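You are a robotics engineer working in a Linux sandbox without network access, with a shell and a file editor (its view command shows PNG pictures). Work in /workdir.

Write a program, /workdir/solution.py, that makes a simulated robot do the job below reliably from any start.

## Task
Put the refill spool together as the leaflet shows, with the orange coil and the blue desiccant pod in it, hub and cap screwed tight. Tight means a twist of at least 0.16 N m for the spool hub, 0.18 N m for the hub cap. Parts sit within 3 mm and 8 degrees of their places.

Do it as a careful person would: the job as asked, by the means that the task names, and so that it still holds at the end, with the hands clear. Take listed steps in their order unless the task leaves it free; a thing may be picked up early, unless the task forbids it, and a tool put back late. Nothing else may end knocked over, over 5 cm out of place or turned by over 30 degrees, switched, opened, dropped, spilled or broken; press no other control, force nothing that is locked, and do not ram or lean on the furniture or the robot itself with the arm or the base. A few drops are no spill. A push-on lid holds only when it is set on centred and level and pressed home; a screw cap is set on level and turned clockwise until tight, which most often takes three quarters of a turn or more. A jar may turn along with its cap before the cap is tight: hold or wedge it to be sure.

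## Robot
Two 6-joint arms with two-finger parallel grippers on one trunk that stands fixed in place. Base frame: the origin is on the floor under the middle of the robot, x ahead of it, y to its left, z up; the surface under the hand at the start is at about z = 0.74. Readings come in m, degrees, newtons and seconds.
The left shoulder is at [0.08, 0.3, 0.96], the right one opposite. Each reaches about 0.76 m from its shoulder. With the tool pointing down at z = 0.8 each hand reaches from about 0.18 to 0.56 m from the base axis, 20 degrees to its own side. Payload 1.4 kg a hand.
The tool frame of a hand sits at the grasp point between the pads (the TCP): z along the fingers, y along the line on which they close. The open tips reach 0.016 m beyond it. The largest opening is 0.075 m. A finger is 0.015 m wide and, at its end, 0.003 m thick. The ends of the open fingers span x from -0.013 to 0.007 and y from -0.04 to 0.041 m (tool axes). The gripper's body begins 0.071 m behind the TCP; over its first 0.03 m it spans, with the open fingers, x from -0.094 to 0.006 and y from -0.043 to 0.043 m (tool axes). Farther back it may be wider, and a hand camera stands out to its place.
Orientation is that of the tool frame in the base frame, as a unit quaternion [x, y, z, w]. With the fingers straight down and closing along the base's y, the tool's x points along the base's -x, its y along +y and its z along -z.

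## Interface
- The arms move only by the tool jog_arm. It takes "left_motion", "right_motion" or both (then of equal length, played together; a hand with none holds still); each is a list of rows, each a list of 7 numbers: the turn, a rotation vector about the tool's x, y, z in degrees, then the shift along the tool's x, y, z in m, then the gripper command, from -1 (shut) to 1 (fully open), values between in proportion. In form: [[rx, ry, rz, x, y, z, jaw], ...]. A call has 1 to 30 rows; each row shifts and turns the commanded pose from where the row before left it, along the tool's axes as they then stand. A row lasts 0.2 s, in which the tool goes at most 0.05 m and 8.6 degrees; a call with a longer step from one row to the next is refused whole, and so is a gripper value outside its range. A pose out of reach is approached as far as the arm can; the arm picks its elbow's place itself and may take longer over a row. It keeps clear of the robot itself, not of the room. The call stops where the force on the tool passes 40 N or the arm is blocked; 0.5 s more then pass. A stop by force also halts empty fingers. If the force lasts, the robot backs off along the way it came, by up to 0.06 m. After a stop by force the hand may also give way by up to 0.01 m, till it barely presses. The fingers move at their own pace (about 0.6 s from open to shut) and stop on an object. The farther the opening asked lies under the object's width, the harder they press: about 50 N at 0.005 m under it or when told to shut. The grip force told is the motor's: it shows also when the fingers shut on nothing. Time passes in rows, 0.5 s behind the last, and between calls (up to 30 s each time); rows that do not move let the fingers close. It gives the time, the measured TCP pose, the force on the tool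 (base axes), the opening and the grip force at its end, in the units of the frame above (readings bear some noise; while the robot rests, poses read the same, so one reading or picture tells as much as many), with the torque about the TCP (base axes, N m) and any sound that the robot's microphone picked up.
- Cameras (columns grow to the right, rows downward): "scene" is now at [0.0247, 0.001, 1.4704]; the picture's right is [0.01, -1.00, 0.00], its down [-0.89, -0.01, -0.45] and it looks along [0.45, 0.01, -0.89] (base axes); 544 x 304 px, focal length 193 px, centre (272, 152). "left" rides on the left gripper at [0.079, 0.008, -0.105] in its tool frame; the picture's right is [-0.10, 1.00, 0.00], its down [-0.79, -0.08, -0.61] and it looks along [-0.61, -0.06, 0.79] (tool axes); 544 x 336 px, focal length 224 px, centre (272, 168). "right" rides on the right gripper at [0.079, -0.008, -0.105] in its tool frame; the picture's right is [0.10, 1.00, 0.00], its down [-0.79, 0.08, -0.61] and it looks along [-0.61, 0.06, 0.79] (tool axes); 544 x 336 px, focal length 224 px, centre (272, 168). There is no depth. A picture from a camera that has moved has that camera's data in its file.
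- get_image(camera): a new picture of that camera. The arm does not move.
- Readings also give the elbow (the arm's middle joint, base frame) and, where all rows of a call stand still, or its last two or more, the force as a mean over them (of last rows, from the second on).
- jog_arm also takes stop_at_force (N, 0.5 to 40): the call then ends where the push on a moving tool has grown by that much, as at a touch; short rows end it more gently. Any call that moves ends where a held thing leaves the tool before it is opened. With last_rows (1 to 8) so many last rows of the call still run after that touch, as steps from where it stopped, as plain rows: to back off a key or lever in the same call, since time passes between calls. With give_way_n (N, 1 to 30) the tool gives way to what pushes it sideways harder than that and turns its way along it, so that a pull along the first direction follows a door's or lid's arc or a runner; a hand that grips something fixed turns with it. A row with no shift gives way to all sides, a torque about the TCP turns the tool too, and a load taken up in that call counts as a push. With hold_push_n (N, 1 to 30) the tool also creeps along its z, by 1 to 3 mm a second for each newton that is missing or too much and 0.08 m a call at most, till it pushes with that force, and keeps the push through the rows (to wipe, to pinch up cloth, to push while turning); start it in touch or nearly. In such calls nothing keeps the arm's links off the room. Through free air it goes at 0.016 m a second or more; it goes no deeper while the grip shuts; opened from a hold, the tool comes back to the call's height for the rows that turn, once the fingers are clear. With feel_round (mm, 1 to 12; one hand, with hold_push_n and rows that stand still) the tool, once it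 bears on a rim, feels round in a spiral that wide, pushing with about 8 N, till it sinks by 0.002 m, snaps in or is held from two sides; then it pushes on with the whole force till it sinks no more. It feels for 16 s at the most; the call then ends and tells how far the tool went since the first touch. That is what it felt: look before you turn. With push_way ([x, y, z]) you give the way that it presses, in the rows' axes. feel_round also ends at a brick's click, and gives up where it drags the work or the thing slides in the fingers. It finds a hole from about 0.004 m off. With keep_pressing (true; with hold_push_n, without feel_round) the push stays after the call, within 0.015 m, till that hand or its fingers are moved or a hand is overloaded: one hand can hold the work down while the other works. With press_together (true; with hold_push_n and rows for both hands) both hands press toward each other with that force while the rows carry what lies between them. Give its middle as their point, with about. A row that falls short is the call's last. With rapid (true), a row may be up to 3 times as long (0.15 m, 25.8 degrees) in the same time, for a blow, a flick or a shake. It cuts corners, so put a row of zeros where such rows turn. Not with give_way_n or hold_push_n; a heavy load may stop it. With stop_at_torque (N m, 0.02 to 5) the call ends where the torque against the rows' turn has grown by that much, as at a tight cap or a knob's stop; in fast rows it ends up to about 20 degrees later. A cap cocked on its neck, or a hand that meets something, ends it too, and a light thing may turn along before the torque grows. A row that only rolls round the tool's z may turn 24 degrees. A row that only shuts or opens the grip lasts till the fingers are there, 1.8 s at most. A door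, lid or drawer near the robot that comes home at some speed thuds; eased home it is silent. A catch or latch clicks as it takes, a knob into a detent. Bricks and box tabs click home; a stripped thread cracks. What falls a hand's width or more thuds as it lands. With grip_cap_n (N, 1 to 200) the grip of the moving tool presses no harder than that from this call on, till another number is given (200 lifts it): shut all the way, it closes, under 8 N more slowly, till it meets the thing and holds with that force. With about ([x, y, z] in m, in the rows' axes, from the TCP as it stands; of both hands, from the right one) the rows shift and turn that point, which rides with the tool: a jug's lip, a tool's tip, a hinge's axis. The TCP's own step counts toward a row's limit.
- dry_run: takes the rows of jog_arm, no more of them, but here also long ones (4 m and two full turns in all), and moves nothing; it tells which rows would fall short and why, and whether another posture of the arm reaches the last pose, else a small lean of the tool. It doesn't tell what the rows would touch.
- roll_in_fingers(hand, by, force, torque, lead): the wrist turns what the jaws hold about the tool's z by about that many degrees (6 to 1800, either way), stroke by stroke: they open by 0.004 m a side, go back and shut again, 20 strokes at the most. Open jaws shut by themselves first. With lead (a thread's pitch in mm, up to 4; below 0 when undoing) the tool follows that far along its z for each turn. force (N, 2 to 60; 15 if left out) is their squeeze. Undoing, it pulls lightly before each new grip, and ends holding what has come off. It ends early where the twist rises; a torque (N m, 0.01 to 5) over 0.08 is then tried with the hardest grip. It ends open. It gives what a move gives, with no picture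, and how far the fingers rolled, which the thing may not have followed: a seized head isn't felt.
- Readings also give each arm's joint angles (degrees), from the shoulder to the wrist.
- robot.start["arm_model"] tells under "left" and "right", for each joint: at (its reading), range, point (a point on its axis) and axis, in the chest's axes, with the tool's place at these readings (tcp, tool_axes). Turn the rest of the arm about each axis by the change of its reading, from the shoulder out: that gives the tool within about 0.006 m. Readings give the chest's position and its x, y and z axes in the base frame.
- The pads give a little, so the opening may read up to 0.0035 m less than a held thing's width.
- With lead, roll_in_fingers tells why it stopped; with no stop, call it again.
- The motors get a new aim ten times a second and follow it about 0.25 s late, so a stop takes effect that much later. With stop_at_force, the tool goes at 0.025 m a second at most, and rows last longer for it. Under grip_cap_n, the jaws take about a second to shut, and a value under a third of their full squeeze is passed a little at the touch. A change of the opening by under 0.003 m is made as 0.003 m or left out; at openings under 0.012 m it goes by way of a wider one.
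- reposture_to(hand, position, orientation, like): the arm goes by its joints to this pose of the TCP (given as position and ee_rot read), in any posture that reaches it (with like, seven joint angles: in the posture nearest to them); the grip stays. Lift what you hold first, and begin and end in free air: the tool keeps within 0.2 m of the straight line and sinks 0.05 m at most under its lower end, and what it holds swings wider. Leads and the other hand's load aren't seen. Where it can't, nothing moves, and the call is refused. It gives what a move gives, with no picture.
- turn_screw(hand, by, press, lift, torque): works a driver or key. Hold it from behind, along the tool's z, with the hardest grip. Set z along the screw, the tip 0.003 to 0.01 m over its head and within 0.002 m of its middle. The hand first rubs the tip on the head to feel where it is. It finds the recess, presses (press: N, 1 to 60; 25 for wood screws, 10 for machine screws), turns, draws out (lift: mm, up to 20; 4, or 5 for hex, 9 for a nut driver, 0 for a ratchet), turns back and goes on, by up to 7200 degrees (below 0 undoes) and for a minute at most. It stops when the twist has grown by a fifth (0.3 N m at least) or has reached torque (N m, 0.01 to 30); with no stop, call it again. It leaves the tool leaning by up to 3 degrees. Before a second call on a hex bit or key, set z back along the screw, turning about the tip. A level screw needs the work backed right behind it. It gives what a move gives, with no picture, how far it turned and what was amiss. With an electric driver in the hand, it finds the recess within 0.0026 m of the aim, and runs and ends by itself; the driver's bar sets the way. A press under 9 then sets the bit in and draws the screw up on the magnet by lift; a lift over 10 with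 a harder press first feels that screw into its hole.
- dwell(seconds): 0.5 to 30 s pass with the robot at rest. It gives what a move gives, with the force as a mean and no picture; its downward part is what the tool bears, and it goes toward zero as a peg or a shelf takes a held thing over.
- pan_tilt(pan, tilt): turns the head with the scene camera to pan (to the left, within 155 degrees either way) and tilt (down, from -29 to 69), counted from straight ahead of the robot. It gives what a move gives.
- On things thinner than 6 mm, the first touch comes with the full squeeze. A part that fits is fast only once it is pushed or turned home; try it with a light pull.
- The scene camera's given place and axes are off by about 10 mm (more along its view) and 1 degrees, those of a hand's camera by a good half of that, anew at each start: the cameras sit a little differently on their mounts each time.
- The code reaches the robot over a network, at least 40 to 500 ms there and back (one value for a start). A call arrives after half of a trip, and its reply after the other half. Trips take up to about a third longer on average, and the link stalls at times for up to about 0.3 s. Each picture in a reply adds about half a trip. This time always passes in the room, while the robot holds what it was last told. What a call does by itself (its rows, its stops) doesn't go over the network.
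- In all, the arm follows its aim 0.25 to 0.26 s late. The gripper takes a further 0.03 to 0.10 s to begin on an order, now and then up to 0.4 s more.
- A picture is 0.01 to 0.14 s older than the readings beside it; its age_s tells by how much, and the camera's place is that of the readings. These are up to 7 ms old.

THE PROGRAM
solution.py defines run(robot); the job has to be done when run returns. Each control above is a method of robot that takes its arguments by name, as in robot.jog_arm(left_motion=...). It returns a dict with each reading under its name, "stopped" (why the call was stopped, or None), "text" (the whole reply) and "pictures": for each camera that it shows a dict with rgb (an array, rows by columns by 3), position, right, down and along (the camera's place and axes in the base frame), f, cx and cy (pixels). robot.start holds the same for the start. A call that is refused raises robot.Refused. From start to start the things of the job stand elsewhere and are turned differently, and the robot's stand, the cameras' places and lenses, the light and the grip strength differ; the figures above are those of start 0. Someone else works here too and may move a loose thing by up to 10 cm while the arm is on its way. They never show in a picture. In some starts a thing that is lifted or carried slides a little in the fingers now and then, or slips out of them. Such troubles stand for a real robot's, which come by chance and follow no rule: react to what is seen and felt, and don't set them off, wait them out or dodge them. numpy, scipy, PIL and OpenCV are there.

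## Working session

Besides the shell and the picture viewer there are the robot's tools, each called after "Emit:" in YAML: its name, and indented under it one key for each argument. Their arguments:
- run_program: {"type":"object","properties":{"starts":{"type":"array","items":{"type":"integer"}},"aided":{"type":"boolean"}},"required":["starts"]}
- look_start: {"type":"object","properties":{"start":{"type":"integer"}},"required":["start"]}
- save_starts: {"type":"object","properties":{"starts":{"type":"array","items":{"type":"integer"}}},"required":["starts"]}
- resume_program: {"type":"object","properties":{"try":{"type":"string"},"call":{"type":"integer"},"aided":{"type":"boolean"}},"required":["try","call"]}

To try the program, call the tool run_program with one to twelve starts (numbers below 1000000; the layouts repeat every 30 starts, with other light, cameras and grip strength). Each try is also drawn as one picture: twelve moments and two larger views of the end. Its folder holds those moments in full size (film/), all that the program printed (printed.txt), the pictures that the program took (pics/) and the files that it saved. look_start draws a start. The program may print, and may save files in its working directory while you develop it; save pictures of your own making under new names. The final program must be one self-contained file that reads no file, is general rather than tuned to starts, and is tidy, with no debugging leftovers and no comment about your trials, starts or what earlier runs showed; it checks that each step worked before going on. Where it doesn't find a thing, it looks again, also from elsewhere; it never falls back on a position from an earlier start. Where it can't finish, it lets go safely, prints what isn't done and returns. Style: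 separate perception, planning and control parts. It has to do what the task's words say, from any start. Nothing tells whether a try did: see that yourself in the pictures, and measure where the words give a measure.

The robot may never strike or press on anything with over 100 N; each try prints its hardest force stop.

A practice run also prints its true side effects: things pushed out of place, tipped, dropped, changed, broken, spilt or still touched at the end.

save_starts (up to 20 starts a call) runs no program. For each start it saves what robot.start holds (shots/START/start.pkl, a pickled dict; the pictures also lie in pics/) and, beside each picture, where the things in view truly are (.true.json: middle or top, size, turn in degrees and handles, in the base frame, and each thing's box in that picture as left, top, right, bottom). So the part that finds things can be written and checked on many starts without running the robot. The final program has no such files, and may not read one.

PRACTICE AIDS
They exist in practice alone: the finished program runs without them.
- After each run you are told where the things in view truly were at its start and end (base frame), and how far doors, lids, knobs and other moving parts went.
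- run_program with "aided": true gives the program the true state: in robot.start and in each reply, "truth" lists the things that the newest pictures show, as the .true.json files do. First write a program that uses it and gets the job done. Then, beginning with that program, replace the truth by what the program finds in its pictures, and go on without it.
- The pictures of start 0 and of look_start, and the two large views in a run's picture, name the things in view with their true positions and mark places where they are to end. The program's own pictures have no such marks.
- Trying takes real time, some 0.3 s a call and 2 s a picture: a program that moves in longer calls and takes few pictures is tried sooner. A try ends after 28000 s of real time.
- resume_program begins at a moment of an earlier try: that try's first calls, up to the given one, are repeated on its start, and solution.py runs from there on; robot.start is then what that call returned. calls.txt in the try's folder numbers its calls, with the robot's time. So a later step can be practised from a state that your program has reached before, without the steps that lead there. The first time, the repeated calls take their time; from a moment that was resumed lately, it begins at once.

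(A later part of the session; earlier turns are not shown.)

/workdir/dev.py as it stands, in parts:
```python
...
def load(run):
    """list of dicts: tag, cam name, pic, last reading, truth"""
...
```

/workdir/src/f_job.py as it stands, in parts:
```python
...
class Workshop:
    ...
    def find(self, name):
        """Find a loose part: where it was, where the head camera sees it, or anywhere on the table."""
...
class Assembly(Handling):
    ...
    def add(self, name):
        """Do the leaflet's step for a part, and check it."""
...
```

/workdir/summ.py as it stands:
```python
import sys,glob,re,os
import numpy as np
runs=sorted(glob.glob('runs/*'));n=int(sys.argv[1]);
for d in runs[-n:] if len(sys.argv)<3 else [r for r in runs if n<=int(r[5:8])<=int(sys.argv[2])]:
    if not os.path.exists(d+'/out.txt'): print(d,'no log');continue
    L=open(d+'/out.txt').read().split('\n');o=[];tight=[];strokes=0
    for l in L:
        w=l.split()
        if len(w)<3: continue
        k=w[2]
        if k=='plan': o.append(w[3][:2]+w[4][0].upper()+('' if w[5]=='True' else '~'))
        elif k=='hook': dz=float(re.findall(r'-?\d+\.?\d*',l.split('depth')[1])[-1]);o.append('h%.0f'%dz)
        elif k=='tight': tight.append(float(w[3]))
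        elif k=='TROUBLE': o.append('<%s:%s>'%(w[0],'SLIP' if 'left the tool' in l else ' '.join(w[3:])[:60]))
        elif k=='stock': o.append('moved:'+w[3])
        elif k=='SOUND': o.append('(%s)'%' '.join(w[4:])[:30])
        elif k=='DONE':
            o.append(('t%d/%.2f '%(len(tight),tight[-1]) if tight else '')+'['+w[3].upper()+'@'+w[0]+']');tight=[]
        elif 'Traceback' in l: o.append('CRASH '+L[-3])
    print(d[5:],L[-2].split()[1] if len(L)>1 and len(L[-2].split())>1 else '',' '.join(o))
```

Emit:
run_program:
  starts: [13,14,15,16,17,18,19,20,25,28]
  aided: true

```text
start 13: the program ran to its end; ended at 1165 s after 597 calls; force stops 0; side effects: none; picture: runs/036_start13/film.png
truly, at the start (base frame, m): spool base middle [0.513, -0.211, 0.748], turned -66.0 degrees; filament coil middle [0.511, 0.032, 0.757], turned -92.0 degrees; desiccant pod middle [0.377, -0.401, 0.765], turned -166.0 degrees; top flange middle [0.549, -0.403, 0.746], turned -89.0 degrees; spool hub middle [0.392, -0.026, 0.76], turned -124.0 degrees; hub cap middle [0.374, -0.142, 0.75], turned 65.0 degrees
truly, at the end (base frame, m): spool base middle [0.318, 0.124, 0.748], turned -38.0 degrees; top flange middle [0.318, 0.123, 0.784], turned -24.0 degrees; hub cap middle [0.318, 0.124, 0.8], turned 61.0 degrees
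The spool is put together, with hub and cap screwed tight.

start 14: the program ran to its end; ended at 1193 s after 601 calls; force stops 0; side effects: none; picture: runs/036_start14/film.png
truly, at the start (base frame, m): spool base middle [0.52, 0.052, 0.748], turned -92.0 degrees; filament coil middle [0.51, 0.318, 0.757], turned 6.0 degrees; desiccant pod middle [0.425, -0.058, 0.765], turned 132.0 degrees; top flange middle [0.458, -0.186, 0.746], turned -89.0 degrees; spool hub middle [0.365, 0.2, 0.76], turned -177.0 degrees; hub cap middle [0.633, -0.322, 0.75], turned -37.0 degrees
truly, at the end (base frame, m): spool base middle [0.382, 0.123, 0.748], turned -178.0 degrees; top flange middle [0.382, 0.123, 0.784], turned -79.0 degrees; hub cap middle [0.382, 0.123, 0.8], turned -128.0 degrees
The spool is put together, with hub and cap screwed tight.

start 15: the program ran to its end; ended at 913 s after 439 calls; force stops 0; side effects: none; picture: runs/036_start15/film.png
truly, at the start (base frame, m): spool base middle [0.502, -0.133, 0.748], turned -6.0 degrees; filament coil middle [0.572, 0.246, 0.757], turned 111.0 degrees; desiccant pod middle [0.522, 0.053, 0.765], turned -2.0 degrees; top flange middle [0.455, -0.377, 0.746], turned 126.0 degrees; spool hub middle [0.369, 0.221, 0.76], turned 101.0 degrees; hub cap middle [0.352, -0.063, 0.75], turned -17.0 degrees
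truly, at the end (base frame, m): spool base middle [0.378, 0.085, 0.748], turned 28.0 degrees; filament coil middle [0.379, 0.085, 0.761], turned 76.0 degrees; desiccant pod middle [0.378, 0.084, 0.782], turned -17.0 degrees; top flange middle [0.378, 0.085, 0.784], turned -176.0 degrees; spool hub middle [0.378, 0.085, 0.775], turned 136.0 degrees; hub cap middle [0.378, 0.085, 0.8], turned -27.0 degrees
The spool is put together, with hub and cap screwed tight.

start 16: the program ran to its end; ended at 837 s after 447 calls; force stops 0; side effects: none; picture: runs/036_start16/film.png
truly, at the start (base frame, m): spool base middle [0.362, 0.164, 0.748], turned -128.0 degrees; filament coil middle [0.566, 0.245, 0.757], turned -48.0 degrees; desiccant pod middle [0.385, 0.029, 0.765], turned -74.0 degrees; top flange middle [0.488, -0.304, 0.746], turned -52.0 degrees; spool hub middle [0.449, 0.42, 0.76], turned -27.0 degrees; hub cap middle [0.533, 0.085, 0.75], turned 136.0 degrees
truly, at the end (base frame, m): spool base middle [0.357, 0.162, 0.748], turned -131.0 degrees; top flange middle [0.356, 0.162, 0.784], turned 12.0 degrees; hub cap middle [0.357, 0.162, 0.8], turned 124.0 degrees
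The spool is put together, with hub and cap screwed tight.

start 17: the program ran to its end; ended at 1513 s after 711 calls; force stops 0; side effects: none; picture: runs/036_start17/film.png
truly, at the start (base frame, m): spool base middle [0.569, -0.11, 0.748], turned 22.0 degrees; filament coil middle [0.576, 0.188, 0.757], turned -156.0 degrees; desiccant pod middle [0.411, -0.205, 0.765], turned 102.0 degrees; top flange middle [0.621, -0.303, 0.746], turned -102.0 degrees; spool hub middle [0.4, -0.092, 0.76], turned 98.0 degrees; hub cap middle [0.468, -0.452, 0.75], turned -166.0 degrees
truly, at the end (base frame, m): spool base middle [0.479, 0.031, 0.748], turned 28.0 degrees; filament coil middle [0.48, 0.031, 0.761], turned 179.0 degrees; desiccant pod middle [0.48, 0.032, 0.782], turned 121.0 degrees; top flange middle [0.48, 0.031, 0.784], turned -60.0 degrees; spool hub middle [0.479, 0.031, 0.775], turned 74.0 degrees; hub cap middle [0.752, -0.187, 0.75], turned -105.0 degrees
Not fitted: cap; no hand can take the cap.

start 18: the program ran to its end; ended at 951 s after 451 calls; force stops 0; side effects: none; picture: runs/036_start18/film.png
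truly, at the start (base frame, m): spool base middle [0.592, -0.141, 0.748], turned -177.0 degrees; filament coil middle [0.523, 0.083, 0.757], turned 95.0 degrees; desiccant pod middle [0.493, -0.363, 0.765], turned -87.0 degrees; top flange middle [0.352, -0.199, 0.746], turned 89.0 degrees; spool hub middle [0.385, 0.094, 0.76], turned 60.0 degrees; hub cap middle [0.508, -0.479, 0.75], turned -78.0 degrees
truly, at the end (base frame, m): spool base middle [0.421, -0.044, 0.748], turned -165.0 degrees; filament coil middle [0.421, -0.044, 0.761], turned 67.0 degrees; desiccant pod middle [0.42, -0.043, 0.782], turned -41.0 degrees; top flange middle [0.421, -0.044, 0.784], turned 104.0 degrees; spool hub middle [0.421, -0.044, 0.775], turned 133.0 degrees; hub cap middle [0.421, -0.044, 0.8], turned -43.0 degrees
The spool is put together, with hub and cap screwed tight.

start 19: the program ran to its end; ended at 923 s after 440 calls; force stops 0; side effects: none; picture: runs/036_start19/film.png
truly, at the start (base frame, m): spool base middle [0.508, -0.076, 0.748], turned 3.0 degrees; filament coil middle [0.472, 0.25, 0.757], turned 30.0 degrees; desiccant pod middle [0.344, -0.15, 0.765], turned -90.0 degrees; top flange middle [0.468, -0.261, 0.746], turned -110.0 degrees; spool hub middle [0.285, 0.094, 0.76], turned -14.0 degrees; hub cap middle [0.375, 0.055, 0.75], turned -51.0 degrees
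truly, at the end (base frame, m): spool base middle [0.327, -0.062, 0.748], turned 7.0 degrees; filament coil middle [0.327, -0.062, 0.761], turned -38.0 degrees; desiccant pod middle [0.344, -0.15, 0.765], turned -90.0 degrees; top flange middle [0.468, -0.261, 0.746], turned -110.0 degrees; spool hub middle [0.327, -0.062, 0.775], turned 111.0 degrees; hub cap middle [0.375, 0.055, 0.75], turned -51.0 degrees
Not fitted: pod, flange, cap; the fingers did not close on the pod.

start 20: the program ran to its end; ended at 850 s after 520 calls; force stops 0; side effects: none; picture: runs/036_start20/film.png
truly, at the start (base frame, m): spool base middle [0.458, 0.056, 0.748], turned -75.0 degrees; filament coil middle [0.349, 0.24, 0.757], turned 79.0 degrees; desiccant pod middle [0.296, -0.036, 0.765], turned -17.0 degrees; top flange middle [0.467, -0.158, 0.746], turned -142.0 degrees; spool hub middle [0.421, 0.356, 0.76], turned -61.0 degrees; hub cap middle [0.271, -0.177, 0.75], turned 80.0 degrees
truly, at the end (base frame, m): spool base middle [0.458, 0.056, 0.748], turned -75.0 degrees; filament coil middle [0.349, 0.24, 0.757], turned 79.0 degrees; desiccant pod middle [0.296, -0.036, 0.765], turned -17.0 degrees; top flange middle [0.467, -0.158, 0.746], turned -142.0 degrees; spool hub middle [0.421, 0.356, 0.76], turned -61.0 degrees; hub cap middle [0.271, -0.177, 0.75], turned 80.0 degrees
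Not fitted: base, coil, hub, pod, flange, cap; the base is not to be found.

start 25: the program ran to its end; ended at 939 s after 473 calls; force stops 0; side effects: none; picture: runs/036_start25/film.png
truly, at the start (base frame, m): spool base middle [0.409, 0.038, 0.748], turned -78.0 degrees; filament coil middle [0.592, -0.005, 0.757], turned -55.0 degrees; desiccant pod middle [0.439, -0.302, 0.765], turned -19.0 degrees; top flange middle [0.586, -0.27, 0.746], turned -157.0 degrees; spool hub middle [0.411, 0.175, 0.76], turned 42.0 degrees; hub cap middle [0.393, -0.422, 0.75], turned -82.0 degrees
truly, at the end (base frame, m): spool base middle [0.411, 0.042, 0.748], turned -86.0 degrees; filament coil middle [0.411, 0.042, 0.761], turned -67.0 degrees; top flange middle [0.411, 0.041, 0.784], turned -121.0 degrees; spool hub middle [0.411, 0.042, 0.775], turned 149.0 degrees; hub cap middle [0.411, 0.042, 0.8], turned -25.0 degrees
The spool is put together, with hub and cap screwed tight.

start 28: the program ran to its end; ended at 2258 s after 1190 calls; force stops 0; side effects: none; picture: runs/036_start28/film.png
truly, at the start (base frame, m): spool base middle [0.644, -0.174, 0.748], turned -168.0 degrees; filament coil middle [0.587, 0.09, 0.757], turned -93.0 degrees; desiccant pod middle [0.508, -0.18, 0.765], turned 35.0 degrees; top flange middle [0.576, -0.392, 0.746], turned -127.0 degrees; spool hub middle [0.531, 0.233, 0.76], turned -135.0 degrees; hub cap middle [0.452, -0.1, 0.75], turned -29.0 degrees
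truly, at the end (base frame, m): spool base middle [0.646, -0.173, 0.748], turned -168.0 degrees; filament coil middle [0.647, -0.173, 0.761], turned -88.0 degrees; desiccant pod middle [0.508, -0.18, 0.765], turned 35.0 degrees; top flange middle [0.576, -0.392, 0.746], turned -127.0 degrees; spool hub middle [0.522, 0.076, 0.767], turned -166.0 degrees; hub cap middle [0.452, -0.1, 0.75], turned -29.0 degrees
Not fitted: hub, pod, flange, cap; the hub could not be taken.
```

```bash
cd /workdir; python3 summ.py 10 | cut -c1-900
```

```text
036_start13 1158s baR [BASE@64] coL coL [COIL@93] huR~ huL h13 t4/0.48 [HUB@247] poR poR <258:SLIP> poR~ poL h12 [POD@321] flR <334:SLIP> flR <354:SLIP> flR h9 [FLANGE@396] caR h4 h4 h5 <495:the spool is not where it was> t21/0.39 [CAP@595]
036_start14 1186s baL baL [BASE@63] coL [COIL@90] huL~ huL~ huL h8 <273:the spool is not where it was> t20/0.39 [HUB@304] poR poR h11 [POD@335] flR h9 [FLANGE@371] caR~ caL h-0 h6 <475:the spool is not where it was> <506:the spool is not where it was> <537:the spool is not where it was> <568:the spool is not where it was> t3/0.33 [CAP@599]
036_start15 904s baR baR [BASE@70] coL [COIL@98] huL~ huL h11 t6/0.35 [HUB@241] poL h13 [POD@269] flR h11 [FLANGE@298] caR h5 t4/0.36 [CAP@437]
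036_start16 830s [BASE@41] moved:pod coL [COIL@64] huL~ huL~ huL h11 t4/0.38 [HUB@241] poL h12 [POD@281] flR <298:SLIP> [FLANGE@308] caL h8 t5/0.27 [CAP@445]
036_start17 1511s baR baR <56:the fingers did not close on the base> baR [BASE@79] coL [COIL@108] huL~ huL~ huL h9 t5/0.49 [HUB@300] poR poR h9 [POD@329] flR h10 [FLANGE@368] caR~ caL h-1 h-6 h-1 h-6 <470:the cap does not go in> caL h-3 h-2 h-1 h-6 <562:the cap does not go in> caL~ caL caL h-5 h-6 h-6 h-6 <677:the cap does not go in> (thud) <695:no hand can take the cap> <700:no hand can take the cap> <705:no hand can take the cap> <710:no hand can take the cap>
036_start18 943s baR [BASE@62] coL [COIL@91] huL~ huL h8 t4/0.46 [HUB@244] poR h11 [POD@270] flR h11 [FLANGE@306] caR caR h6 t3/0.40 [CAP@449]
036_start19 910s baR [BASE@61] coL <95:the coil does not sit in its place> coL [COIL@127] huL~ huL~ huL h9 t6/0.27 [HUB@306] poR poL <321:the fingers did not close on the pod> poL <340:the fingers did not close on the pod> poL <359:the fingers did not close on the pod> poL <378:the fingers did not close on the pod> poL <397:the fingers did not close on the pod> poL <416:the fingers did not close on the pod> poL <435:the fingers did not close on the pod>
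036_start20 845s baL <68:the fingers did not close on the base> baL <91:the fingers did not close on the base> baL <115:the fingers did not close on the base> baL <140:the fingers did not close on the base> baL <165:the fingers did not close on the base> baL moved:base baL moved:hub baL baL baL <348:the fingers did not close on the base> moved:hub baL baL baL baL moved:base baL <516:the base is not to be found>
036_start25 928s [BASE@43] coL [COIL@72] huL~ huL~ huL h10 t5/0.39 [HUB@250] poR poR poR h-2 h15 [POD@302] flR h11 [FLANGE@329] caR h7 t6/0.28 [CAP@470]
036_start28 2248s [BASE@42] coR [COIL@71] huL~ huL~ huL~ huL~ huL~ huL~ huL~ huL~ huL~ huL~ huL~ huL~ <301:the hub could not be taken> moved:hub moved:hub <328:the ends of the hub can't be told apart> moved:hub moved:hub moved:hub <365:the ends of the hub can't be told apart> moved:hub moved:hub moved:hub <402:the ends of the hub can't be told apart> moved:hub moved:hub moved:hub huL~ huL~ huL~ huL~ huL~ huL~ huL~ huL~ huL~ huL~ huL~ huL~ <681:the hub could not be taken> huL~ huL~ huL~ huL~ huL~ huL~ huL~ huL~ huL~ huL~ huL~ huL~ <933:the hub could not be taken> huL~ huL~ huL~ huL~ huL~ huL~ huL~ huL~ huL~ huL~ huL~ huL~ <1187:the hub could not be taken>
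```

```bash
cd /workdir; head -30 runs/036_start20/out.txt | cut -c1-200; ls runs/036_start20 | head -40
```

```text
54 90s calibrated [18, 17] [ 2.   5.  32.1]
54 90s calibrated [20, 21] [2.  4.5 9.8]
54 90s spots 2.5 0.4127 [0.37 0.08]
54 90s plan base left True 1.0055 [-32.  50.  -9. -57.  -2.  -4.] [-36.  34.  21. -71.  -1.   0.]
58 101s sight base s1.00 n134 [ 0.5 -2.  -0.9 -0.1 -0. ] at [462.   54.2 747.6] err [ 4. -2. -0.] tilt 0
61 107s sight base s1.00 n147 [ 0.4  5.   1.4 -0.   0.1] at [462.5  59.3 749.1] err [4. 3. 1.] tilt 0
68 120s grip base [  49.29  -64.24 -177.51] 0.0 9.5
68 120s TROUBLE the fingers did not close on the base
77 136s sight base s1.00 n109 [-1.6 -3.8 -1.6  0.1  0.1] at [460.8  55.5 747.5] err [ 3. -1. -0.] tilt 0
77 136s spots 2.5 0.4127 [0.37 0.08]
77 136s plan base left True 1.0059 [-32.  51.  -9. -57.  -2.  -4.] [-36.  34.  21. -71.  -1.   0.]
81 143s sight base s1.00 n104 [ 0.4 -0.1  0.3  0.  -0. ] at [461.3  55.4 747.8] err [ 3. -1. -0.] tilt 0
84 150s sight base s1.00 n140 [ 0.1  3.7  0.8 -0.1  0.1] at [461.4  59.1 748.6] err [3. 3. 1.] tilt 0
91 162s grip base [  70.15  -88.02 -184.98] 0.0 0.1
91 162s TROUBLE the fingers did not close on the base
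100 178s sight base s1.00 n100 [-0.9 -3.1 -1.   0.1  0. ] at [460.5  56.  747.6] err [ 2. -0. -0.] tilt 0
100 178s spots 2.5 0.4127 [0.37 0.08]
100 178s plan base left True 1.0071 [-32.  51.  -9. -57.  -2.  -4.] [-36.  34.  21. -71.  -1.   0.]
105 187s sight base s1.00 n96 [ 0.5 -0.7  0.2  0.  -0. ] at [460.9  55.3 747.8] err [ 3. -1. -0.] tilt 0
108 194s sight base s1.00 n143 [ 0.7  3.6  1.  -0.1  0. ] at [461.6  58.9 748.8] err [4. 3. 1.] tilt 0
115 211s grip base [ 21.32 -89.14 -94.19] 0.0 0.0
115 211s TROUBLE the fingers did not close on the base
124 229s sight base s1.00 n81 [-1.  -3.8 -0.3  0.   0. ] at [460.7  55.2 748.5] err [ 3. -1.  0.] tilt 0
124 229s spots 2.5 0.4127 [0.37 0.08]
124 229s plan base left True 1.0074 [-32.  51.  -9. -56.  -2.  -4.] [-36.  34.  21. -71.  -1.   0.]
130 238s sight base s1.00 n80 [-1.2 -0.6 -0.4  0.   0.1] at [459.5  54.6 748.1] err [ 1. -1.  0.] tilt 0
133 245s sight base s1.00 n139 [ 1.9  3.4  0.9 -0.2 -0.2] at [461.4  58.  749. ] err [3. 2. 1.] tilt 0
140 265s grip base [  79.54 -174.54  -84.44] 0.0 0.2
140 265s TROUBLE the fingers did not close on the base
150 291s sight base s1.00 n65 [-1.2 -4.5 -0.3 -0.   0.1] at [460.2  53.5 748.7] err [ 2. -2.  1.] tilt 0
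calls.txt
film
film.png
log.pkl
out.txt
pics
printed.txt
solution.py
v058_sight_base.jpg
v061_sight_base.jpg
v077_sight_base.jpg
v081_sight_base.jpg
v084_sight_base.jpg
v100_sight_base.jpg
v105_sight_base.jpg
v108_sight_base.jpg
v124_sight_base.jpg
v130_sight_base.jpg
v133_sight_base.jpg
v150_sight_base.jpg
v154_sight_base.jpg
v158_sight_base.jpg
v228_sight_base.jpg
v247_sight_base.jpg
v252_sight_base.jpg
v256_sight_base.jpg
v260_sight_base.jpg
v265_sight_base.jpg
v270_sight_base.jpg
v275_sight_base.jpg
v280_sight_base.jpg
v285_sight_base.jpg
v294_sight_base.jpg
v315_sight_base.jpg
v325_sight_base.jpg
v330_sight_base.jpg
v335_sight_base.jpg
v339_sight_base.jpg
v341_sight_base.jpg
v375_sight_base.jpg
```

```bash
cd /workdir; cat > lg.py <<'E'
import pickle,sys,numpy as np
np.set_printoptions(precision=3,suppress=True,linewidth=200)
L=pickle.load(open('runs/%s/log.pkl'%sys.argv[1],'rb'))
for n in range(int(sys.argv[2]),int(sys.argv[3])+1):
    name,kw,r=L[n]
    side=next((s for s in('left','right') if s+'_motion' in kw),None)
    if side:
        rows=np.array(kw[side+'_motion'])
        print(n,side,len(rows),'sum',rows.sum(0)[:6],'pos',np.array(r[side+'_position']),'q',r[side+'_joint angles'],'F',r[side+'_contact_force'],'gap',r[side+'_finger_gap'],r['stopped'])
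        if len(sys.argv)>4: print('   ',r['text'][:int(sys.argv[4])].replace('\n',' | '))
    else: print(n,name,kw)
E
python3 lg.py 036_start20 54 70 300; grep -E "grip|plan|sight pod" runs/036_start19/out.txt | sed -n 1,60p | cut -c1-170 | tail -22
```

```text
54 get_image {'camera': 'right'}
55 right 30 sum [  6.383  -5.728 -35.385   0.139  -0.378  -0.072] pos [ 0.472 -0.19   1.12 ] q [19.8, 24.5, 0.0, 44.2, 86.8, 88.0, -73.9] F [-5.9, -0.9, -6.5] gap 0.075 None
    time: 99.1 | left_position: [0.4114, 0.1057, 0.963] | left_ee_rot: [-0.37, 0.923, 0.088, 0.058] | left_contact_force: [-6.3, 4.1, -1.7] | left_wrist_torque: [0.04, 0.05, -0.05] | left_finger_gap: 0.075 | left_finger_force: 0.1 | left_joint angles: [27.9, 37.4, 0.0, 57.8, 88.2, 101.6, 72.0] | left_elbow: [0.2201, 0.
56 right 4 sum [-0.  0. -0.  0.  0. -0.] pos [ 0.47  -0.191  1.12 ] q [19.8, 24.5, 0.0, 44.1, 87.5, 87.9, -73.8] F [-6.7, -1.2, -5.6] gap 0.075 None
    time: 100.5 | left_position: [0.4115, 0.1055, 0.963] | left_ee_rot: [-0.37, 0.923, 0.088, 0.058] | left_contact_force: [-6.7, 3.5, -2.1] | left_mean force: [-5.93, 3.73, -2.27] | left_wrist_torque: [0.02, 0.02, -0.05] | left_finger_gap: 0.075 | left_finger_force: 0.0 | left_joint angles: [27.9, 37.4, 0.0, 57.8, 88.
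57 left 29 sum [ 11.943 -17.514  79.85    0.167  -0.451   0.076] pos [0.411 0.101 0.96 ] q [28.5, 38.0, 0.0, 57.5, 88.2, 101.6, 72.3] F [-7.3, 4.3, -3.3] gap 0.075 None
    time: 101.2 | left_position: [0.4106, 0.1009, 0.96] | left_ee_rot: [-0.368, 0.924, 0.089, 0.058] | left_contact_force: [-7.3, 4.3, -3.3] | left_wrist_torque: [0.0, 0.06, -0.07] | left_finger_gap: 0.075 | left_finger_force: 0.0 | left_joint angles: [28.5, 38.0, 0.0, 57.5, 88.2, 101.6, 72.3] | left_elbow: [0.2198, 0.
58 get_image {'camera': 'left'}
59 left 30 sum [-11.258   4.075 -32.913   0.017  -0.006  -0.009] pos [0.411 0.1   0.961] q [28.5, 38.0, 0.0, 57.4, 88.2, 101.7, 73.7] F [-6.5, 5.0, -3.3] gap 0.0539 None
    time: 102.7 | left_position: [0.4115, 0.0998, 0.9606] | left_ee_rot: [-0.378, 0.92, 0.088, 0.059] | left_contact_force: [-6.5, 5.0, -3.3] | left_wrist_torque: [-0.02, -0.01, -0.02] | left_finger_gap: 0.0539 | left_finger_force: 0.0 | left_joint angles: [28.5, 38.0, 0.0, 57.4, 88.2, 101.7, 73.7] | left_elbow: [0.219
60 left 19 sum [ 9.661 -4.767 33.314 -0.012 -0.009  0.072] pos [0.435 0.101 0.877] q [28.0, 37.9, 0.0, 76.5, 58.6, 99.6, 37.8] F [-1.0, -0.3, -1.2] gap 0.0539 None
    time: 107.0 | left_position: [0.4355, 0.1013, 0.877] | left_ee_rot: [-0.09, 0.991, 0.037, 0.097] | left_contact_force: [-1.0, -0.3, -1.2] | left_wrist_torque: [-0.09, -0.04, 0.02] | left_finger_gap: 0.0539 | left_finger_force: 0.0 | left_joint angles: [28.0, 37.9, 0.0, 76.5, 58.6, 99.6, 37.8] | left_elbow: [0.2211,
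61 get_image {'camera': 'left'}
62 left 30 sum [ -3.279   2.76  -10.451   0.017   0.006   0.003] pos [0.398 0.112 0.952] q [27.8, 34.4, 0.0, 65.4, 86.2, 101.7, 78.4] F [-0.2, -1.2, -1.5] gap 0.0539 None
    time: 109.0 | left_position: [0.3978, 0.1118, 0.9518] | left_ee_rot: [-0.419, 0.901, 0.102, 0.05] | left_contact_force: [-0.2, -1.2, -1.5] | left_wrist_torque: [-0.04, -0.03, -0.06] | left_finger_gap: 0.0539 | left_finger_force: 0.0 | left_joint angles: [27.8, 34.4, 0.0, 65.4, 86.2, 101.7, 78.4] | left_elbow: [0.20
63 left 12 sum [ 2.706 -2.421 10.67  -0.011 -0.003  0.013] pos [0.407 0.122 0.938] q [26.8, 34.0, 0.0, 69.2, 79.8, 103.1, 67.2] F [-0.2, -0.7, -2.3] gap 0.0539 None
    time: 112.0 | left_position: [0.4074, 0.1224, 0.9375] | left_ee_rot: [-0.34, 0.933, 0.096, 0.066] | left_contact_force: [-0.2, -0.7, -2.3] | left_wrist_torque: [-0.08, 0.0, -0.05] | left_finger_gap: 0.0539 | left_finger_force: 0.1 | left_joint angles: [26.8, 34.0, 0.0, 69.2, 79.8, 103.1, 67.2] | left_elbow: [0.21, 
64 left 4 sum [ 0.  0. -0.  0. -0. -0.] pos [0.407 0.122 0.94 ] q [26.8, 33.6, 0.0, 69.2, 79.9, 103.0, 67.6] F [-0.8, -0.5, -1.4] gap 0.0539 None
    time: 113.5 | left_position: [0.4072, 0.1222, 0.9401] | left_ee_rot: [-0.344, 0.932, 0.094, 0.068] | left_contact_force: [-0.8, -0.5, -1.4] | left_wrist_torque: [-0.07, 0.0, -0.06] | left_finger_gap: 0.0539 | left_finger_force: 0.2 | left_joint angles: [26.8, 33.6, 0.0, 69.2, 79.9, 103.0, 67.6] | left_elbow: [0.208
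65 left 4 sum [ 0.     0.    -0.     0.001 -0.    -0.   ] pos [0.409 0.121 0.943] q [26.9, 33.3, 0.0, 68.9, 79.6, 103.0, 67.6] F [-1.0, 0.8, -1.3] gap 0.0539 None
    time: 114.8 | left_position: [0.4088, 0.121, 0.9426] | left_ee_rot: [-0.344, 0.932, 0.089, 0.071] | left_contact_force: [-1.0, 0.8, -1.3] | left_wrist_torque: [-0.05, -0.01, -0.03] | left_finger_gap: 0.0539 | left_finger_force: 0.1 | left_joint angles: [26.9, 33.3, 0.0, 68.9, 79.6, 103.0, 67.6] | left_elbow: [0.206
66 left 4 sum [ 0.    -0.     0.     0.001 -0.    -0.   ] pos [0.41  0.12  0.943] q [26.8, 33.3, 0.0, 68.9, 79.4, 102.8, 67.5] F [-1.4, 0.0, -1.7] gap 0.0539 None
    time: 116.2 | left_position: [0.41, 0.1201, 0.9429] | left_ee_rot: [-0.344, 0.932, 0.086, 0.072] | left_contact_force: [-1.4, 0.0, -1.7] | left_wrist_torque: [-0.03, -0.04, -0.07] | left_finger_gap: 0.0539 | left_finger_force: 0.1 | left_joint angles: [26.8, 33.3, 0.0, 68.9, 79.4, 102.8, 67.5] | left_elbow: [0.2069
67 left 4 sum [-0.     0.     0.     0.001 -0.    -0.001] pos [0.411 0.119 0.943] q [26.8, 33.3, 0.0, 68.9, 79.0, 102.8, 67.3] F [-0.2, -0.2, 0.1] gap 0.0539 None
    time: 117.6 | left_position: [0.4114, 0.1195, 0.9429] | left_ee_rot: [-0.343, 0.933, 0.083, 0.074] | left_contact_force: [-0.2, -0.2, 0.1] | left_wrist_torque: [-0.05, 0.0, -0.07] | left_finger_gap: 0.0539 | left_finger_force: 0.1 | left_joint angles: [26.8, 33.3, 0.0, 68.9, 79.0, 102.8, 67.3] | left_elbow: [0.2069
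68 left 2 sum [ 0.  0.  0.  0. -0. -0.] pos [0.407 0.123 0.945] q [26.7, 33.3, 0.0, 68.6, 80.6, 103.0, 67.6] F [0.2, 0.3, -2.5] gap 0.0 None
    time: 120.0 | left_position: [0.407, 0.1226, 0.9445] | left_ee_rot: [-0.344, 0.932, 0.092, 0.068] | left_contact_force: [0.2, 0.3, -2.5] | left_mean force: [-0.61, -0.02, -1.76] | left_wrist_torque: [0.02, -0.02, -0.01] | left_finger_gap: 0.0 | left_finger_force: 9.5 | left_joint angles: [26.7, 33.3, 0.0, 68.6, 80.
69 dwell {'seconds': 1}
70 left 30 sum [-19.447  19.228 -81.577  -0.149   0.46   -0.154] pos [0.403 0.121 0.964] q [27.0, 33.3, 0.0, 64.2, 86.6, 103.0, 75.3] F [-2.5, 2.2, -2.6] gap 0.0 None
    time: 122.5 | left_position: [0.403, 0.121, 0.9639] | left_ee_rot: [-0.403, 0.907, 0.099, 0.066] | left_contact_force: [-2.5, 2.2, -2.6] | left_wrist_torque: [-0.05, -0.04, -0.07] | left_finger_gap: 0.0 | left_finger_force: 9.7 | left_joint angles: [27.0, 33.3, 0.0, 64.2, 86.6, 103.0, 75.3] | left_elbow: [0.2069, 0
359 723s grip pod [-12.14  17.22 -35.22] 0.0 0.1
366 740s sight pod s0.67 n50 [-2.9  1.4  1.   0.1  0.1] at [ 342.7 -150.5  767. ] err [-1. -0.  2.] tilt 0
368 745s plan pod left True 0.2624 [-59.  56. -27. -53.  -1.  -2.] [-56.  35.   7. -66.   2.   4.]
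370 752s sight pod s0.73 n41 [ 2.   0.3  0.2 -0.   0. ] at [ 344.8 -150.2  767.2] err [ 1. -0.  2.] tilt 0
372 756s sight pod s0.71 n56 [ 1.5 -0.7 -0.8 -0.2 -0.1] at [ 346.2 -150.8  766.4] err [ 2. -1.  1.] tilt 0
378 770s grip pod [-13.87  20.94 -36.75] 0.0 22.6
385 787s sight pod s0.69 n52 [-3.1  0.5 -0.2  0.2  0.2] at [ 343.2 -150.4  766.1] err [-1. -0.  1.] tilt 0
387 792s plan pod left True 0.2635 [-59.  56. -27. -53.  -1.  -2.] [-56.  35.   7. -66.   2.   4.]
389 799s sight pod s0.78 n39 [ 1.3 -0.1  0.4  0.  -0. ] at [ 344.5 -150.5  766.5] err [ 0. -0.  2.] tilt 0
391 803s sight pod s0.69 n56 [ 1.8 -1.2 -0.  -0.2 -0.1] at [ 346.2 -151.6  766.5] err [ 2. -2.  2.] tilt 0
397 816s grip pod [ -9.71  15.04 -32.31] 0.0 14.8
404 834s sight pod s0.68 n51 [-2.9  1.3 -0.6  0.1  0. ] at [ 343.3 -150.4  765.9] err [-1. -0.  1.] tilt 0
406 839s plan pod left True 0.2633 [-59.  56. -27. -53.  -1.  -2.] [-56.  35.   7. -66.   2.   4.]
408 846s sight pod s0.76 n39 [ 1.1 -0.2  0.5  0.  -0. ] at [ 344.4 -150.6  766.4] err [ 0. -1.  1.] tilt 0
410 850s sight pod s0.69 n56 [ 1.8 -1.1  0.  -0.2 -0.1] at [ 346.2 -151.6  766.5] err [ 2. -2.  1.] tilt 0
416 863s grip pod [-13.16  19.63 -38.84] 0.0 0.1
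423 881s sight pod s0.55 n41 [-2.9  1.  -0.2  0.2  0.1] at [ 343.3 -150.7  766.2] err [-1. -1.  1.] tilt 0
423 881s sight pod s0.75 n50 [  8.    6.7  -2.8   6.5 -11.6] at [ 349.1 -147.7  763. ] err [ 5.  2. -2.] tilt 0
425 886s plan pod left True 0.3707 [-64.  56. -26. -54.  14.  -1.] [-56.  35.   7. -66.   2.   4.]
427 893s sight pod s0.86 n54 [-8.9 -4.3  2.5 -7.5 -9.1] at [ 345.  -150.1  766.1] err [ 1. -0.  1.] tilt 0
429 897s sight pod s0.71 n56 [ 2.3  0.6  0.8  0.  -0.1] at [ 347.2 -149.4  767. ] err [3. 1. 2.] tilt 0
435 910s grip pod [ -8.63  16.92 -39.63] 0.0 0.1
```

```bash
cd /workdir; python3 - <<'E'
import pickle
L=pickle.load(open('runs/036_start20/log.pkl','rb'))
for n in (55,57,59,62):
    r=L[n][2];print(n,list(r.keys()));print([l for l in r['text'].split('\n') if not l.startswith(('left_','right_','chest'))]);print()
E
python3 - <<'E'
import pickle,glob,re,collections
C=collections.Counter();ex={}
for d in sorted(glob.glob('/workdir/runs/03[456]*')):
    try:L=pickle.load(open(d+'/log.pkl','rb'))
    except Exception as e: continue
    for n,(name,kw,r) in enumerate(L):
        for l in r.get('text','').split('\n'):
            if l.startswith(('left_','right_','chest','time','head pan')): continue
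            k=(name,re.sub(r'-?\d+\.?\d*','#',l)[:260],bool(r.get('stopped')));C[k]+=1;ex.setdefault(k,set()).add(d[-7:])
    del L
for k,c in C.most_common(40): print(c,k,sorted(ex[k])[:8])
E
```

```text
55 ['stopped', 'text', 'time', 'left_position', 'left_ee_rot', 'left_contact_force', 'left_wrist_torque', 'left_finger_gap', 'left_finger_force', 'left_joint angles', 'left_elbow', 'right_position', 'right_ee_rot', 'right_contact_force', 'right_wrist_torque', 'right_finger_gap', 'right_finger_force', 'right_joint angles', 'right_elbow', 'right hand out of reach, approached as far as the arm can', "right joints allow a turn about the tool's z of", 'chest position', 'chest axes', 'head pan, tilt', 'truth']
['time: 99.1', 'right hand out of reach, approached as far as the arm can: row 19 (row 19: joint 4 at its end (1 is at the shoulder); short by 0.021 m and 2.0 degrees)', "right joints allow a turn about the tool's z of: [0.0, -40.0]", 'head pan, tilt: [0.1, 55.9]']

57 ['stopped', 'text', 'time', 'left_position', 'left_ee_rot', 'left_contact_force', 'left_wrist_torque', 'left_finger_gap', 'left_finger_force', 'left_joint angles', 'left_elbow', 'left hand out of reach, approached as far as the arm can', 'right_position', 'right_ee_rot', 'right_contact_force', 'right_wrist_torque', 'right_finger_gap', 'right_finger_force', 'right_joint angles', 'right_elbow', "left joints allow a turn about the tool's z of", 'chest position', 'chest axes', 'head pan, tilt', 'truth']
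['time: 101.2', 'left hand out of reach, approached as far as the arm can: row 1 (row 1: joint 4 at its end (1 is at the shoulder); short by 0.04 m and 1.0 degrees)', "left joints allow a turn about the tool's z of: [0.0, -40.0]", 'head pan, tilt: [0.1, 55.9]']

59 ['stopped', 'text', 'time', 'left_position', 'left_ee_rot', 'left_contact_force', 'left_wrist_torque', 'left_finger_gap', 'left_finger_force', 'left_joint angles', 'left_elbow', 'left hand out of reach, approached as far as the arm can', 'right_position', 'right_ee_rot', 'right_contact_force', 'right_wrist_torque', 'right_finger_gap', 'right_finger_force', 'right_joint angles', 'right_elbow', "left joints allow a turn about the tool's z of", 'chest position', 'chest axes', 'head pan, tilt', 'truth']
['time: 102.7', 'left hand out of reach, approached as far as the arm can: row 1 (row 1: joint 4 at its end (1 is at the shoulder); short by 0.012 m and 7.0 degrees)', "left joints allow a turn about the tool's z of: [0.0, -40.0]", 'head pan, tilt: [0.1, 55.9]']

62 ['stopped', 'text', 'time', 'left_position', 'left_ee_rot', 'left_contact_force', 'left_wrist_torque', 'left_finger_gap', 'left_finger_force', 'left_joint angles', 'left_elbow', 'left hand out of reach, approached as far as the arm can', 'right_position', 'right_ee_rot', 'right_contact_force', 'right_wrist_torque', 'right_finger_gap', 'right_finger_force', 'right_joint angles', 'right_elbow', "left joints allow a turn about the tool's z of", 'chest position', 'chest axes', 'head pan, tilt', 'truth']
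['time: 109.0', 'left hand out of reach, approached as far as the arm can: row 6 (row 6: joint 4 at its end (1 is at the shoulder); short by 0.008 m and 3.0 degrees)', "left joints allow a turn about the tool's z of: [0.0, -30.0]", 'head pan, tilt: [0.1, 55.9]']

5488 ('jog_arm', "left joints allow a turn about the tool's z of: [#, #]", False) ['_start0', '_start1', '_start2', '_start3', '_start4', '_start5', '_start9', 'start10']
3047 ('jog_arm', "right joints allow a turn about the tool's z of: [#, #]", False) ['_start0', '_start1', '_start2', '_start3', '_start4', '_start5', '_start9', 'start10']
1894 ('get_image', 'taken', False) ['_start0', '_start1', '_start2', '_start3', '_start4', '_start5', '_start9', 'start10']
108 ('jog_arm', 'left hand out of reach, approached as far as the arm can: row # (row #: joint # at its end (# is at the shoulder); short by # m and # degrees)', False) ['start20']
78 ('jog_arm', "right hand out of reach, approached as far as the arm can: row # (row #: the arm would meet the robot's body; short by # m and # degrees)", False) ['start20']
26 ('jog_arm', 'right hand out of reach, approached as far as the arm can: row # (row #: joint # at its end (# is at the shoulder); short by # m and # degrees)', False) ['_start5', 'start20']
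12 ('jog_arm', "right joints allow a turn about the tool's z of: [#, #]", True) ['_start1', '_start5', 'start13', 'start16']
12 ('jog_arm', 'stopped in row # (right hand): the held thing left the tool; the commanded pose is now the measured one', True) ['_start1', '_start5', 'start13', 'start16']
9 ('jog_arm', "left hand out of reach, approached as far as the arm can: row # (row #: the arm can't take that pose from this posture; short by # m and # degrees)", False) ['start17', 'start20']
6 ('jog_arm', "left hand out of reach, approached as far as the arm can: row # (row #: the arm would meet the robot's body; short by # m and # degrees)", False) ['start14', 'start19', 'start20']
3 ('jog_arm', 'right hand out of reach, approached as far as the arm can: row # (row #: the arm would meet the other arm; short by # m and # degrees)', False) ['start20']
2 ('jog_arm', "left joints allow a turn about the tool's z of: [#, #]", True) ['_start0']
2 ('jog_arm', 'stopped in row # (left hand): the held thing left the tool; the commanded pose is now the measured one', True) ['_start0']
2 ('jog_arm', 'left hand out of reach, approached as far as the arm can: row # (row #: the arm would meet the other arm; short by # m and # degrees)', False) ['start20']
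1 ('jog_arm', 'heard: thud', True) ['_start5']
1 ('jog_arm', 'heard: thud', False) ['start17']
1 ('jog_arm', 'the right forearm leant on something, up to # N', False) ['start20']
```

```bash
cd /workdir; cat > oor.py <<'E'
import pickle,glob,re,collections,sys
import numpy as np
np.set_printoptions(precision=3,suppress=True,linewidth=200)
for d in sorted(glob.glob('/workdir/runs/'+sys.argv[1])):
    try:L=pickle.load(open(d+'/log.pkl','rb'))
    except Exception as e: continue
    c=0
    for n,(name,kw,r) in enumerate(L):
        for l in r.get('text','').split('\n'):
            if 'out of reach' in l or 'leant' in l:
                side=l.split()[0] if 'reach' in l else l.split()[1]
                c+=1
                if c<7: print(d[-11:],n,side,len(kw.get(side+'_motion',[])),l[l.find(':')+1:],r[side+'_position'],r[side+'_joint angles'],r[side+'_elbow'])
    del L
E
python3 oor.py '03[456]*'; python3 - <<'E'
import pickle
L=pickle.load(open('/workdir/runs/036_start20/log.pkl','rb'))
m=L[0][2]['arm_model']['left']
for k,v in m.items(): print(k,v)
E
```

```text
/034_start5 45 right 11  row 8 (row 8: joint 4 at its end (1 is at the shoulder); short by 0.008 m and 1.0 degrees) [0.2722, 0.1157, 0.8933] [71.6, 54.7, 0.0, 46.8, 87.4, 128.4, 102.5] [0.1341, -0.0771, 1.113]
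036_start14 97 left 21  row 17 (row 17: the arm would meet the robot's body; short by 0.014 m and 3.0 degrees) [0.3169, 0.1936, 0.8456] [31.5, -11.9, 0.0, 156.7, -4.3, 111.0, 23.5] [0.0311, 0.318, 1.218]
036_start14 103 left 19  row 14 (row 14: the arm would meet the robot's body; short by 0.004 m and 1.0 degrees) [0.3144, 0.1944, 0.8449] [31.7, -11.1, 0.0, 154.8, -0.7, 111.6, 24.5] [0.0341, 0.3159, 1.219]
036_start17 680 left 15  row 1 (row 1: the arm can't take that pose from this posture; short by 0.01 m and 0.0 degrees) [0.5112, 0.0109, 0.9236] [32.5, 63.8, 0.0, 19.6, 76.3, 91.0, 5.2] [0.2769, 0.1621, 1.0769]
036_start17 682 left 30  row 1 (row 1: the arm can't take that pose from this posture; short by 0.032 m and 2.0 degrees) [0.5097, 0.0071, 0.9265] [33.0, 63.8, 0.0, 19.0, 76.4, 91.0, 5.4] [0.275, 0.1601, 1.077]
036_start17 686 left 30  row 3 (row 3: the arm can't take that pose from this posture; short by 0.042 m and 2.0 degrees) [0.5043, 0.0059, 0.9305] [33.5, 62.7, 0.0, 20.2, 76.8, 91.5, 5.9] [0.272, 0.1589, 1.0809]
036_start17 688 left 5  row 2 (row 2: the arm can't take that pose from this posture; short by 0.044 m and 2.0 degrees) [0.5064, 0.0074, 0.9406] [33.4, 61.4, 0.0, 20.4, 76.6, 92.4, 6.6] [0.2701, 0.161, 1.0859]
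036_start17 690 left 12  row 1 (row 1: the arm can't take that pose from this posture; short by 0.021 m and 1.0 degrees) [0.5032, 0.0072, 0.9395] [33.6, 61.8, 0.0, 19.9, 77.5, 92.4, 6.8] [0.2701, 0.1599, 1.0851]
036_start19 288 left 2  row 1 (row 1: the arm would meet the robot's body; short by 0.017 m and 3.0 degrees) [0.2997, -0.0548, 0.8048] [55.9, 37.0, 0.0, 95.8, 33.3, 100.6, 45.7] [0.1601, 0.152, 1.1711]
036_start19 289 left 2  row 1 (row 1: the arm would meet the robot's body; short by 0.021 m and 4.0 degrees) [0.2997, -0.0548, 0.8048] [55.9, 37.0, 0.0, 95.8, 33.3, 100.6, 45.7] [0.1601, 0.152, 1.1711]
036_start19 290 left 2  row 1 (row 1: the arm would meet the robot's body; short by 0.01 m and 2.0 degrees) [0.2997, -0.0548, 0.8047] [55.9, 37.0, 0.0, 95.8, 33.3, 100.6, 45.7] [0.1601, 0.152, 1.1711]
036_start20 15 left 19  row 10 (row 10: the arm would meet the robot's body; short by 0.004 m and 1.0 degrees) [0.2668, 0.2616, 0.9265] [10.4, -31.9, 0.0, 141.6, 41.0, 89.8, -0.2] [-0.0571, 0.3209, 1.1842]
036_start20 19 left 20  row 10 (row 10: joint 4 at its end (1 is at the shoulder); short by 0.01 m and 3.0 degrees) [0.4059, 0.1413, 0.9726] [21.7, 31.4, 0.0, 65.4, 86.3, 97.5, 70.3] [0.207, 0.2418, 1.185]
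036_start20 21 left 17  row 2 (row 2: joint 4 at its end (1 is at the shoulder); short by 0.021 m and 7.0 degrees) [0.3995, 0.1522, 0.9729] [21.9, 30.5, 0.0, 66.7, 87.0, 100.2, 67.7] [0.203, 0.2429, 1.1868]
036_start20 23 left 25  row 1 (row 1: joint 4 at its end (1 is at the shoulder); short by 0.018 m and 6.0 degrees) [0.3987, 0.1539, 0.9729] [21.8, 30.6, 0.0, 66.7, 87.2, 100.4, 67.2] [0.203, 0.2429, 1.1868]
036_start20 27 left 29  row 1 (row 1: joint 4 at its end (1 is at the shoulder); short by 0.034 m and 1.0 degrees) [0.3995, 0.1484, 0.9766] [22.5, 30.6, 0.0, 65.7, 87.3, 100.4, 67.2] [0.2029, 0.2411, 1.1871]
036_start20 30 left 29  row 1 (row 1: joint 4 at its end (1 is at the shoulder); short by 0.035 m and 1.0 degrees) [0.4024, 0.1385, 0.9745] [23.7, 31.9, 0.0, 64.1, 87.4, 100.4, 67.9] [0.2059, 0.236, 1.1838]
at [8.65, 3.54, 0.0, 107.08, 68.96, 90.48, 8.33]
range [[-148.0, 173.0], [-88.0, 118.0], [0.0, 0.0], [2.0, 175.0], [-88.0, 88.0], [2.0, 178.0], [-118.0, 118.0]]
point [[0.06, 0.3, -0.0409], [0.0798, 0.297, 0.0], [0.0798, 0.297, 0.0], [0.0959, 0.2945, 0.2635], [0.3435, 0.2569, 0.2334], [0.383, 0.2509, 0.1597], [0.3443, 0.2571, 0.1241]]
axis [[0.0, 0.0, -1.0], [0.1504, 0.9886, 0.0], [0.0, 0.0, 0.0], [0.1504, 0.9886, 0.0], [0.1504, 0.9886, 0.0], [0.9886, -0.1504, 0.0073], [-0.0085, -0.0071, 0.9999]]
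slides [False, False, False, False, False, False, False]
tcp [0.3014, 0.2582, -0.0073]
tool_axes [[-1.0, 0.0055, -0.0084], [0.0055, 1.0, 0.0072], [0.0085, 0.0071, -0.9999]]
```

```bash
cd /workdir; grep -v -E "^[0-9]+ [0-9]+s (run|tight)" runs/036_start28/out.txt | head -24 | cut -c1-190; echo; grep -E "hook|sight|hold|TROUBLE|plan|grip" runs/036_start17/out.txt | awk '$1>368 && $1<475' | cut -c1-190 | head -70
```

```text
42 101s calibrated [11, 15] [1.9 2.3 3. ]
42 101s calibrated [21, 19] [2.1 3.  3.8]
42 101s spots inf inf [ 0.64 -0.17]
42 101s DUMP base
42 101s DONE base base [ 644. -174.  748.] y-168.0 t0 coil [587.  90. 757.] y-93.0 t0 hub [531. 233. 760.] y-135.0 t90 pod [ 508. -180.  765.] y35.0 t0 flange [ 576. -392.  746.] y-127.0 t0 
44 110s plan coil right True 4.366 [ 36.  74. -49. -64. -12. -15.] [  7.  60. -21. -78.   6.   7.]
46 117s sight coil s0.81 n105 [-0.8  0.6  1.5  0.4 -0.2] at [582.1  94.1 758.5] err [-5.  4.  2.] tilt 0
48 120s sight coil s0.80 n109 [ 1.1 -2.6  0.6  0.2 -0.1] at [583.1  91.5 759.1] err [-4.  1.  2.] tilt 0
54 131s grip coil [-0.02 -0.67 -1.4 ] 0.0387 38.6
56 133s hold coil  s0.76 n91 [-5.6  1.  -0.4  0.1  0.1] at [574.1  88.9 775.1] err [-5.  4.  4.] tilt 1
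58 138s hold coil  s0.70 n84 [-0.1 -0.   0.   0.   0.1] at [ 638.4 -177.   786.5] err [-3.  4.  3.] tilt 2
58 138s sight base s1.00 n50 [-0.2  2.6  2.2  0.2 -0. ] at [ 641.5 -169.9  750.7] err [-2.  4.  3.] tilt 0
67 153s down coil [-0.1  -0.14 -1.03] [0.8  0.6  2.58]
71 159s sight base s1.00 n28 [ 2.   0.7  1.5 -0.   0. ] at [ 643.5 -169.2  750. ] err [-2.  4.  2.] tilt 0
71 159s sight coil SEAT s0.86 n97 [-0.2  0.1  1.9  0.3 -0.6] at [ 643.1 -169.2  762.6] err [-4.  4.  2.] tilt 0
71 159s DUMP coil
71 159s DONE coil base [ 646. -173.  748.] y-168.0 t0 coil [ 647. -173.  761.] y-88.0 t0 hub [531. 233. 760.] y-135.0 t90 pod [ 508. -180.  765.] y35.0 t0 flange [ 576. -392.  746.] y-127.0 
75 170s sight hub s0.87 n103 [-31.2 -33.8  21.2 -40.   41. ] at [525.8 236.6 761. ] err [-5.  4.  1.] tilt 90
77 174s sight hub s0.82 n96 [ 1.7 -0.9 -0.3  1.1  0.9] at [527.2 236.  761.1] err [-4.  3.  1.] tilt 90
77 174s marks [np.float32(0.0010425546), np.float32(0.03628789)]
77 174s plan hub left False 3.5346 [-18.  43.  11. -79.  37.  57.] [ -9.  70. -27. -43. -48.  88.]
79 180s sight hub none
79 180s sight hub none
81 185s sight hub none

370 748s plan cap right False 2.4009 [ -21.   32.   39. -114.   -1.    1.] [ 52.  70. -38. -74.  -2.  -2.]
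372 753s sight cap s0.98 n83 [ 5.   2.9  0.4 -0.  -0.1] at [ 467.  -451.2  750.9] err [-1.  1.  1.] tilt 0
374 756s sight cap s0.91 n79 [-0.9 -0.3  0.3 -0.2 -0.5] at [ 466.  -451.4  751.3] err [-2.  1.  1.] tilt 0
380 766s grip cap [1.64 0.86 1.01] 0.0491 53.1
382 769s hold cap  s0.78 n43 [ 0.5 -1.5  0.2  0.7 -0.9] at [ 469.3 -454.9  783.3] err [-2. -2.  0.] tilt 1
385 777s hold cap  s0.96 n51 [-0.8 -0.3  0.6 -0.4 -0.2] at [459.4 197.1 785.4] err [-4.  2.  3.] tilt 2
392 791s plan cap left True 0.2005 [-14.  40.  12. -68.  -1.  -3.] [-33.  51. -20. -46.  -2.  -4.]
396 804s sight cap s1.00 n82 [ 0.5  0.5 -0.6  0.  -0.1] at [460.4 200.5 749.9] err [-4.  1. -0.] tilt 0
398 807s sight cap s0.95 n79 [-0.2 -0.   0.4 -0.  -0.2] at [460.2 200.5 750.4] err [-4.  1.  0.] tilt 0
404 818s grip cap [-2.5   0.77 -0.83] 0.0489 52.5
406 820s hold cap  s0.96 n55 [ 0.4  0.2  0.5 -0.4 -0.4] at [460.3 200.5 777. ] err [-3.  1.  1.] tilt 0
408 824s hold cap  s0.96 n55 [-0.9 -0.   0.7  0.1  0.6] at [473.8  32.2 841.8] err [-3.  2. -0.] tilt 0
408 824s sight base none
408 824s sight coil none
408 824s sight hub s0.84 n46 [ 0.7  1.4  0.9  0.1 -0. ] at [472.9  36.2 775.9] err [-3.  2.  1.] tilt 0
408 824s sight flange s0.92 n92 [0.9 1.  1.  0.4 0.3] at [473.   35.8 785. ] err [-3.  3.  1.] tilt 0
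421 855s hook cap 1 [-3.55  1.92 -1.37] [-7.08  3.23 -4.65] depth [-7.05  4.75 -0.72]
424 860s hold cap  s1.00 n57 [-0.2  0.   0.1  0.1  0.3] at [476.9  33.4 831.1] err [-3.  2.  1.] tilt 1
424 860s sight base none
424 860s sight coil none
424 860s sight hub s0.93 n39 [ 0.1 -0.1  1.8  0.   0. ] at [473.   36.  776.8] err [-3.  3.  2.] tilt 0
424 860s sight flange s0.97 n95 [ 0.4 -0.   1.9  0.3  0.4] at [473.4  35.7 785.9] err [-4.  3.  2.] tilt 0
437 892s hook cap -1 [-5.99  5.39 -6.33] [-5.13  5.33 -4.11] depth [-13.29   8.68  -5.86]
440 896s hold cap  s1.00 n57 [-0.1  0.   0.1  0.1  0.3] at [478.7  33.1 829.5] err [-3.  2.  2.] tilt 0
440 896s sight base none
440 896s sight coil none
440 896s sight hub s0.88 n37 [ 0.3 -1.1  1.3  0.   0. ] at [473.3  35.  776.3] err [-3.  2.  1.] tilt 0
440 896s sight flange s0.92 n90 [-0.2 -0.6  2.   0.3  0.3] at [473.2  35.1 786. ] err [-4.  2.  2.] tilt 0
453 928s hook cap 1 [-8.57  5.69 -5.75] [-7.46  4.02 -6.23] depth [-7.41  6.21 -1.  ]
456 933s hold cap  s1.00 n56 [ 0.1  0.  -0.1  0.1 -0.1] at [481.   29.4 834.7] err [-3.  2.  1.] tilt 1
456 933s sight base none
456 933s sight coil none
456 933s sight hub s0.91 n52 [ 0.3  0.6  1.5 -0.   0.1] at [473.7  35.6 776.5] err [-3.  3.  2.] tilt 0
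456 933s sight flange s0.92 n91 [0.8 0.1 1.6 0.3 0.4] at [474.   35.2 785.6] err [-3.  3.  2.] tilt 0
469 965s hook cap -1 [-4.35  4.08 -4.26] [-7.61  6.45 -8.25] depth [-11.09   7.76  -5.77]
470 968s TROUBLE the cap does not go in
474 976s hold cap  s1.00 n57 [ 0.7 -0.1 -0.5 -0.1  0.1] at [557.2 157.1 788.1] err [-3.  1.  0.] tilt 1
```

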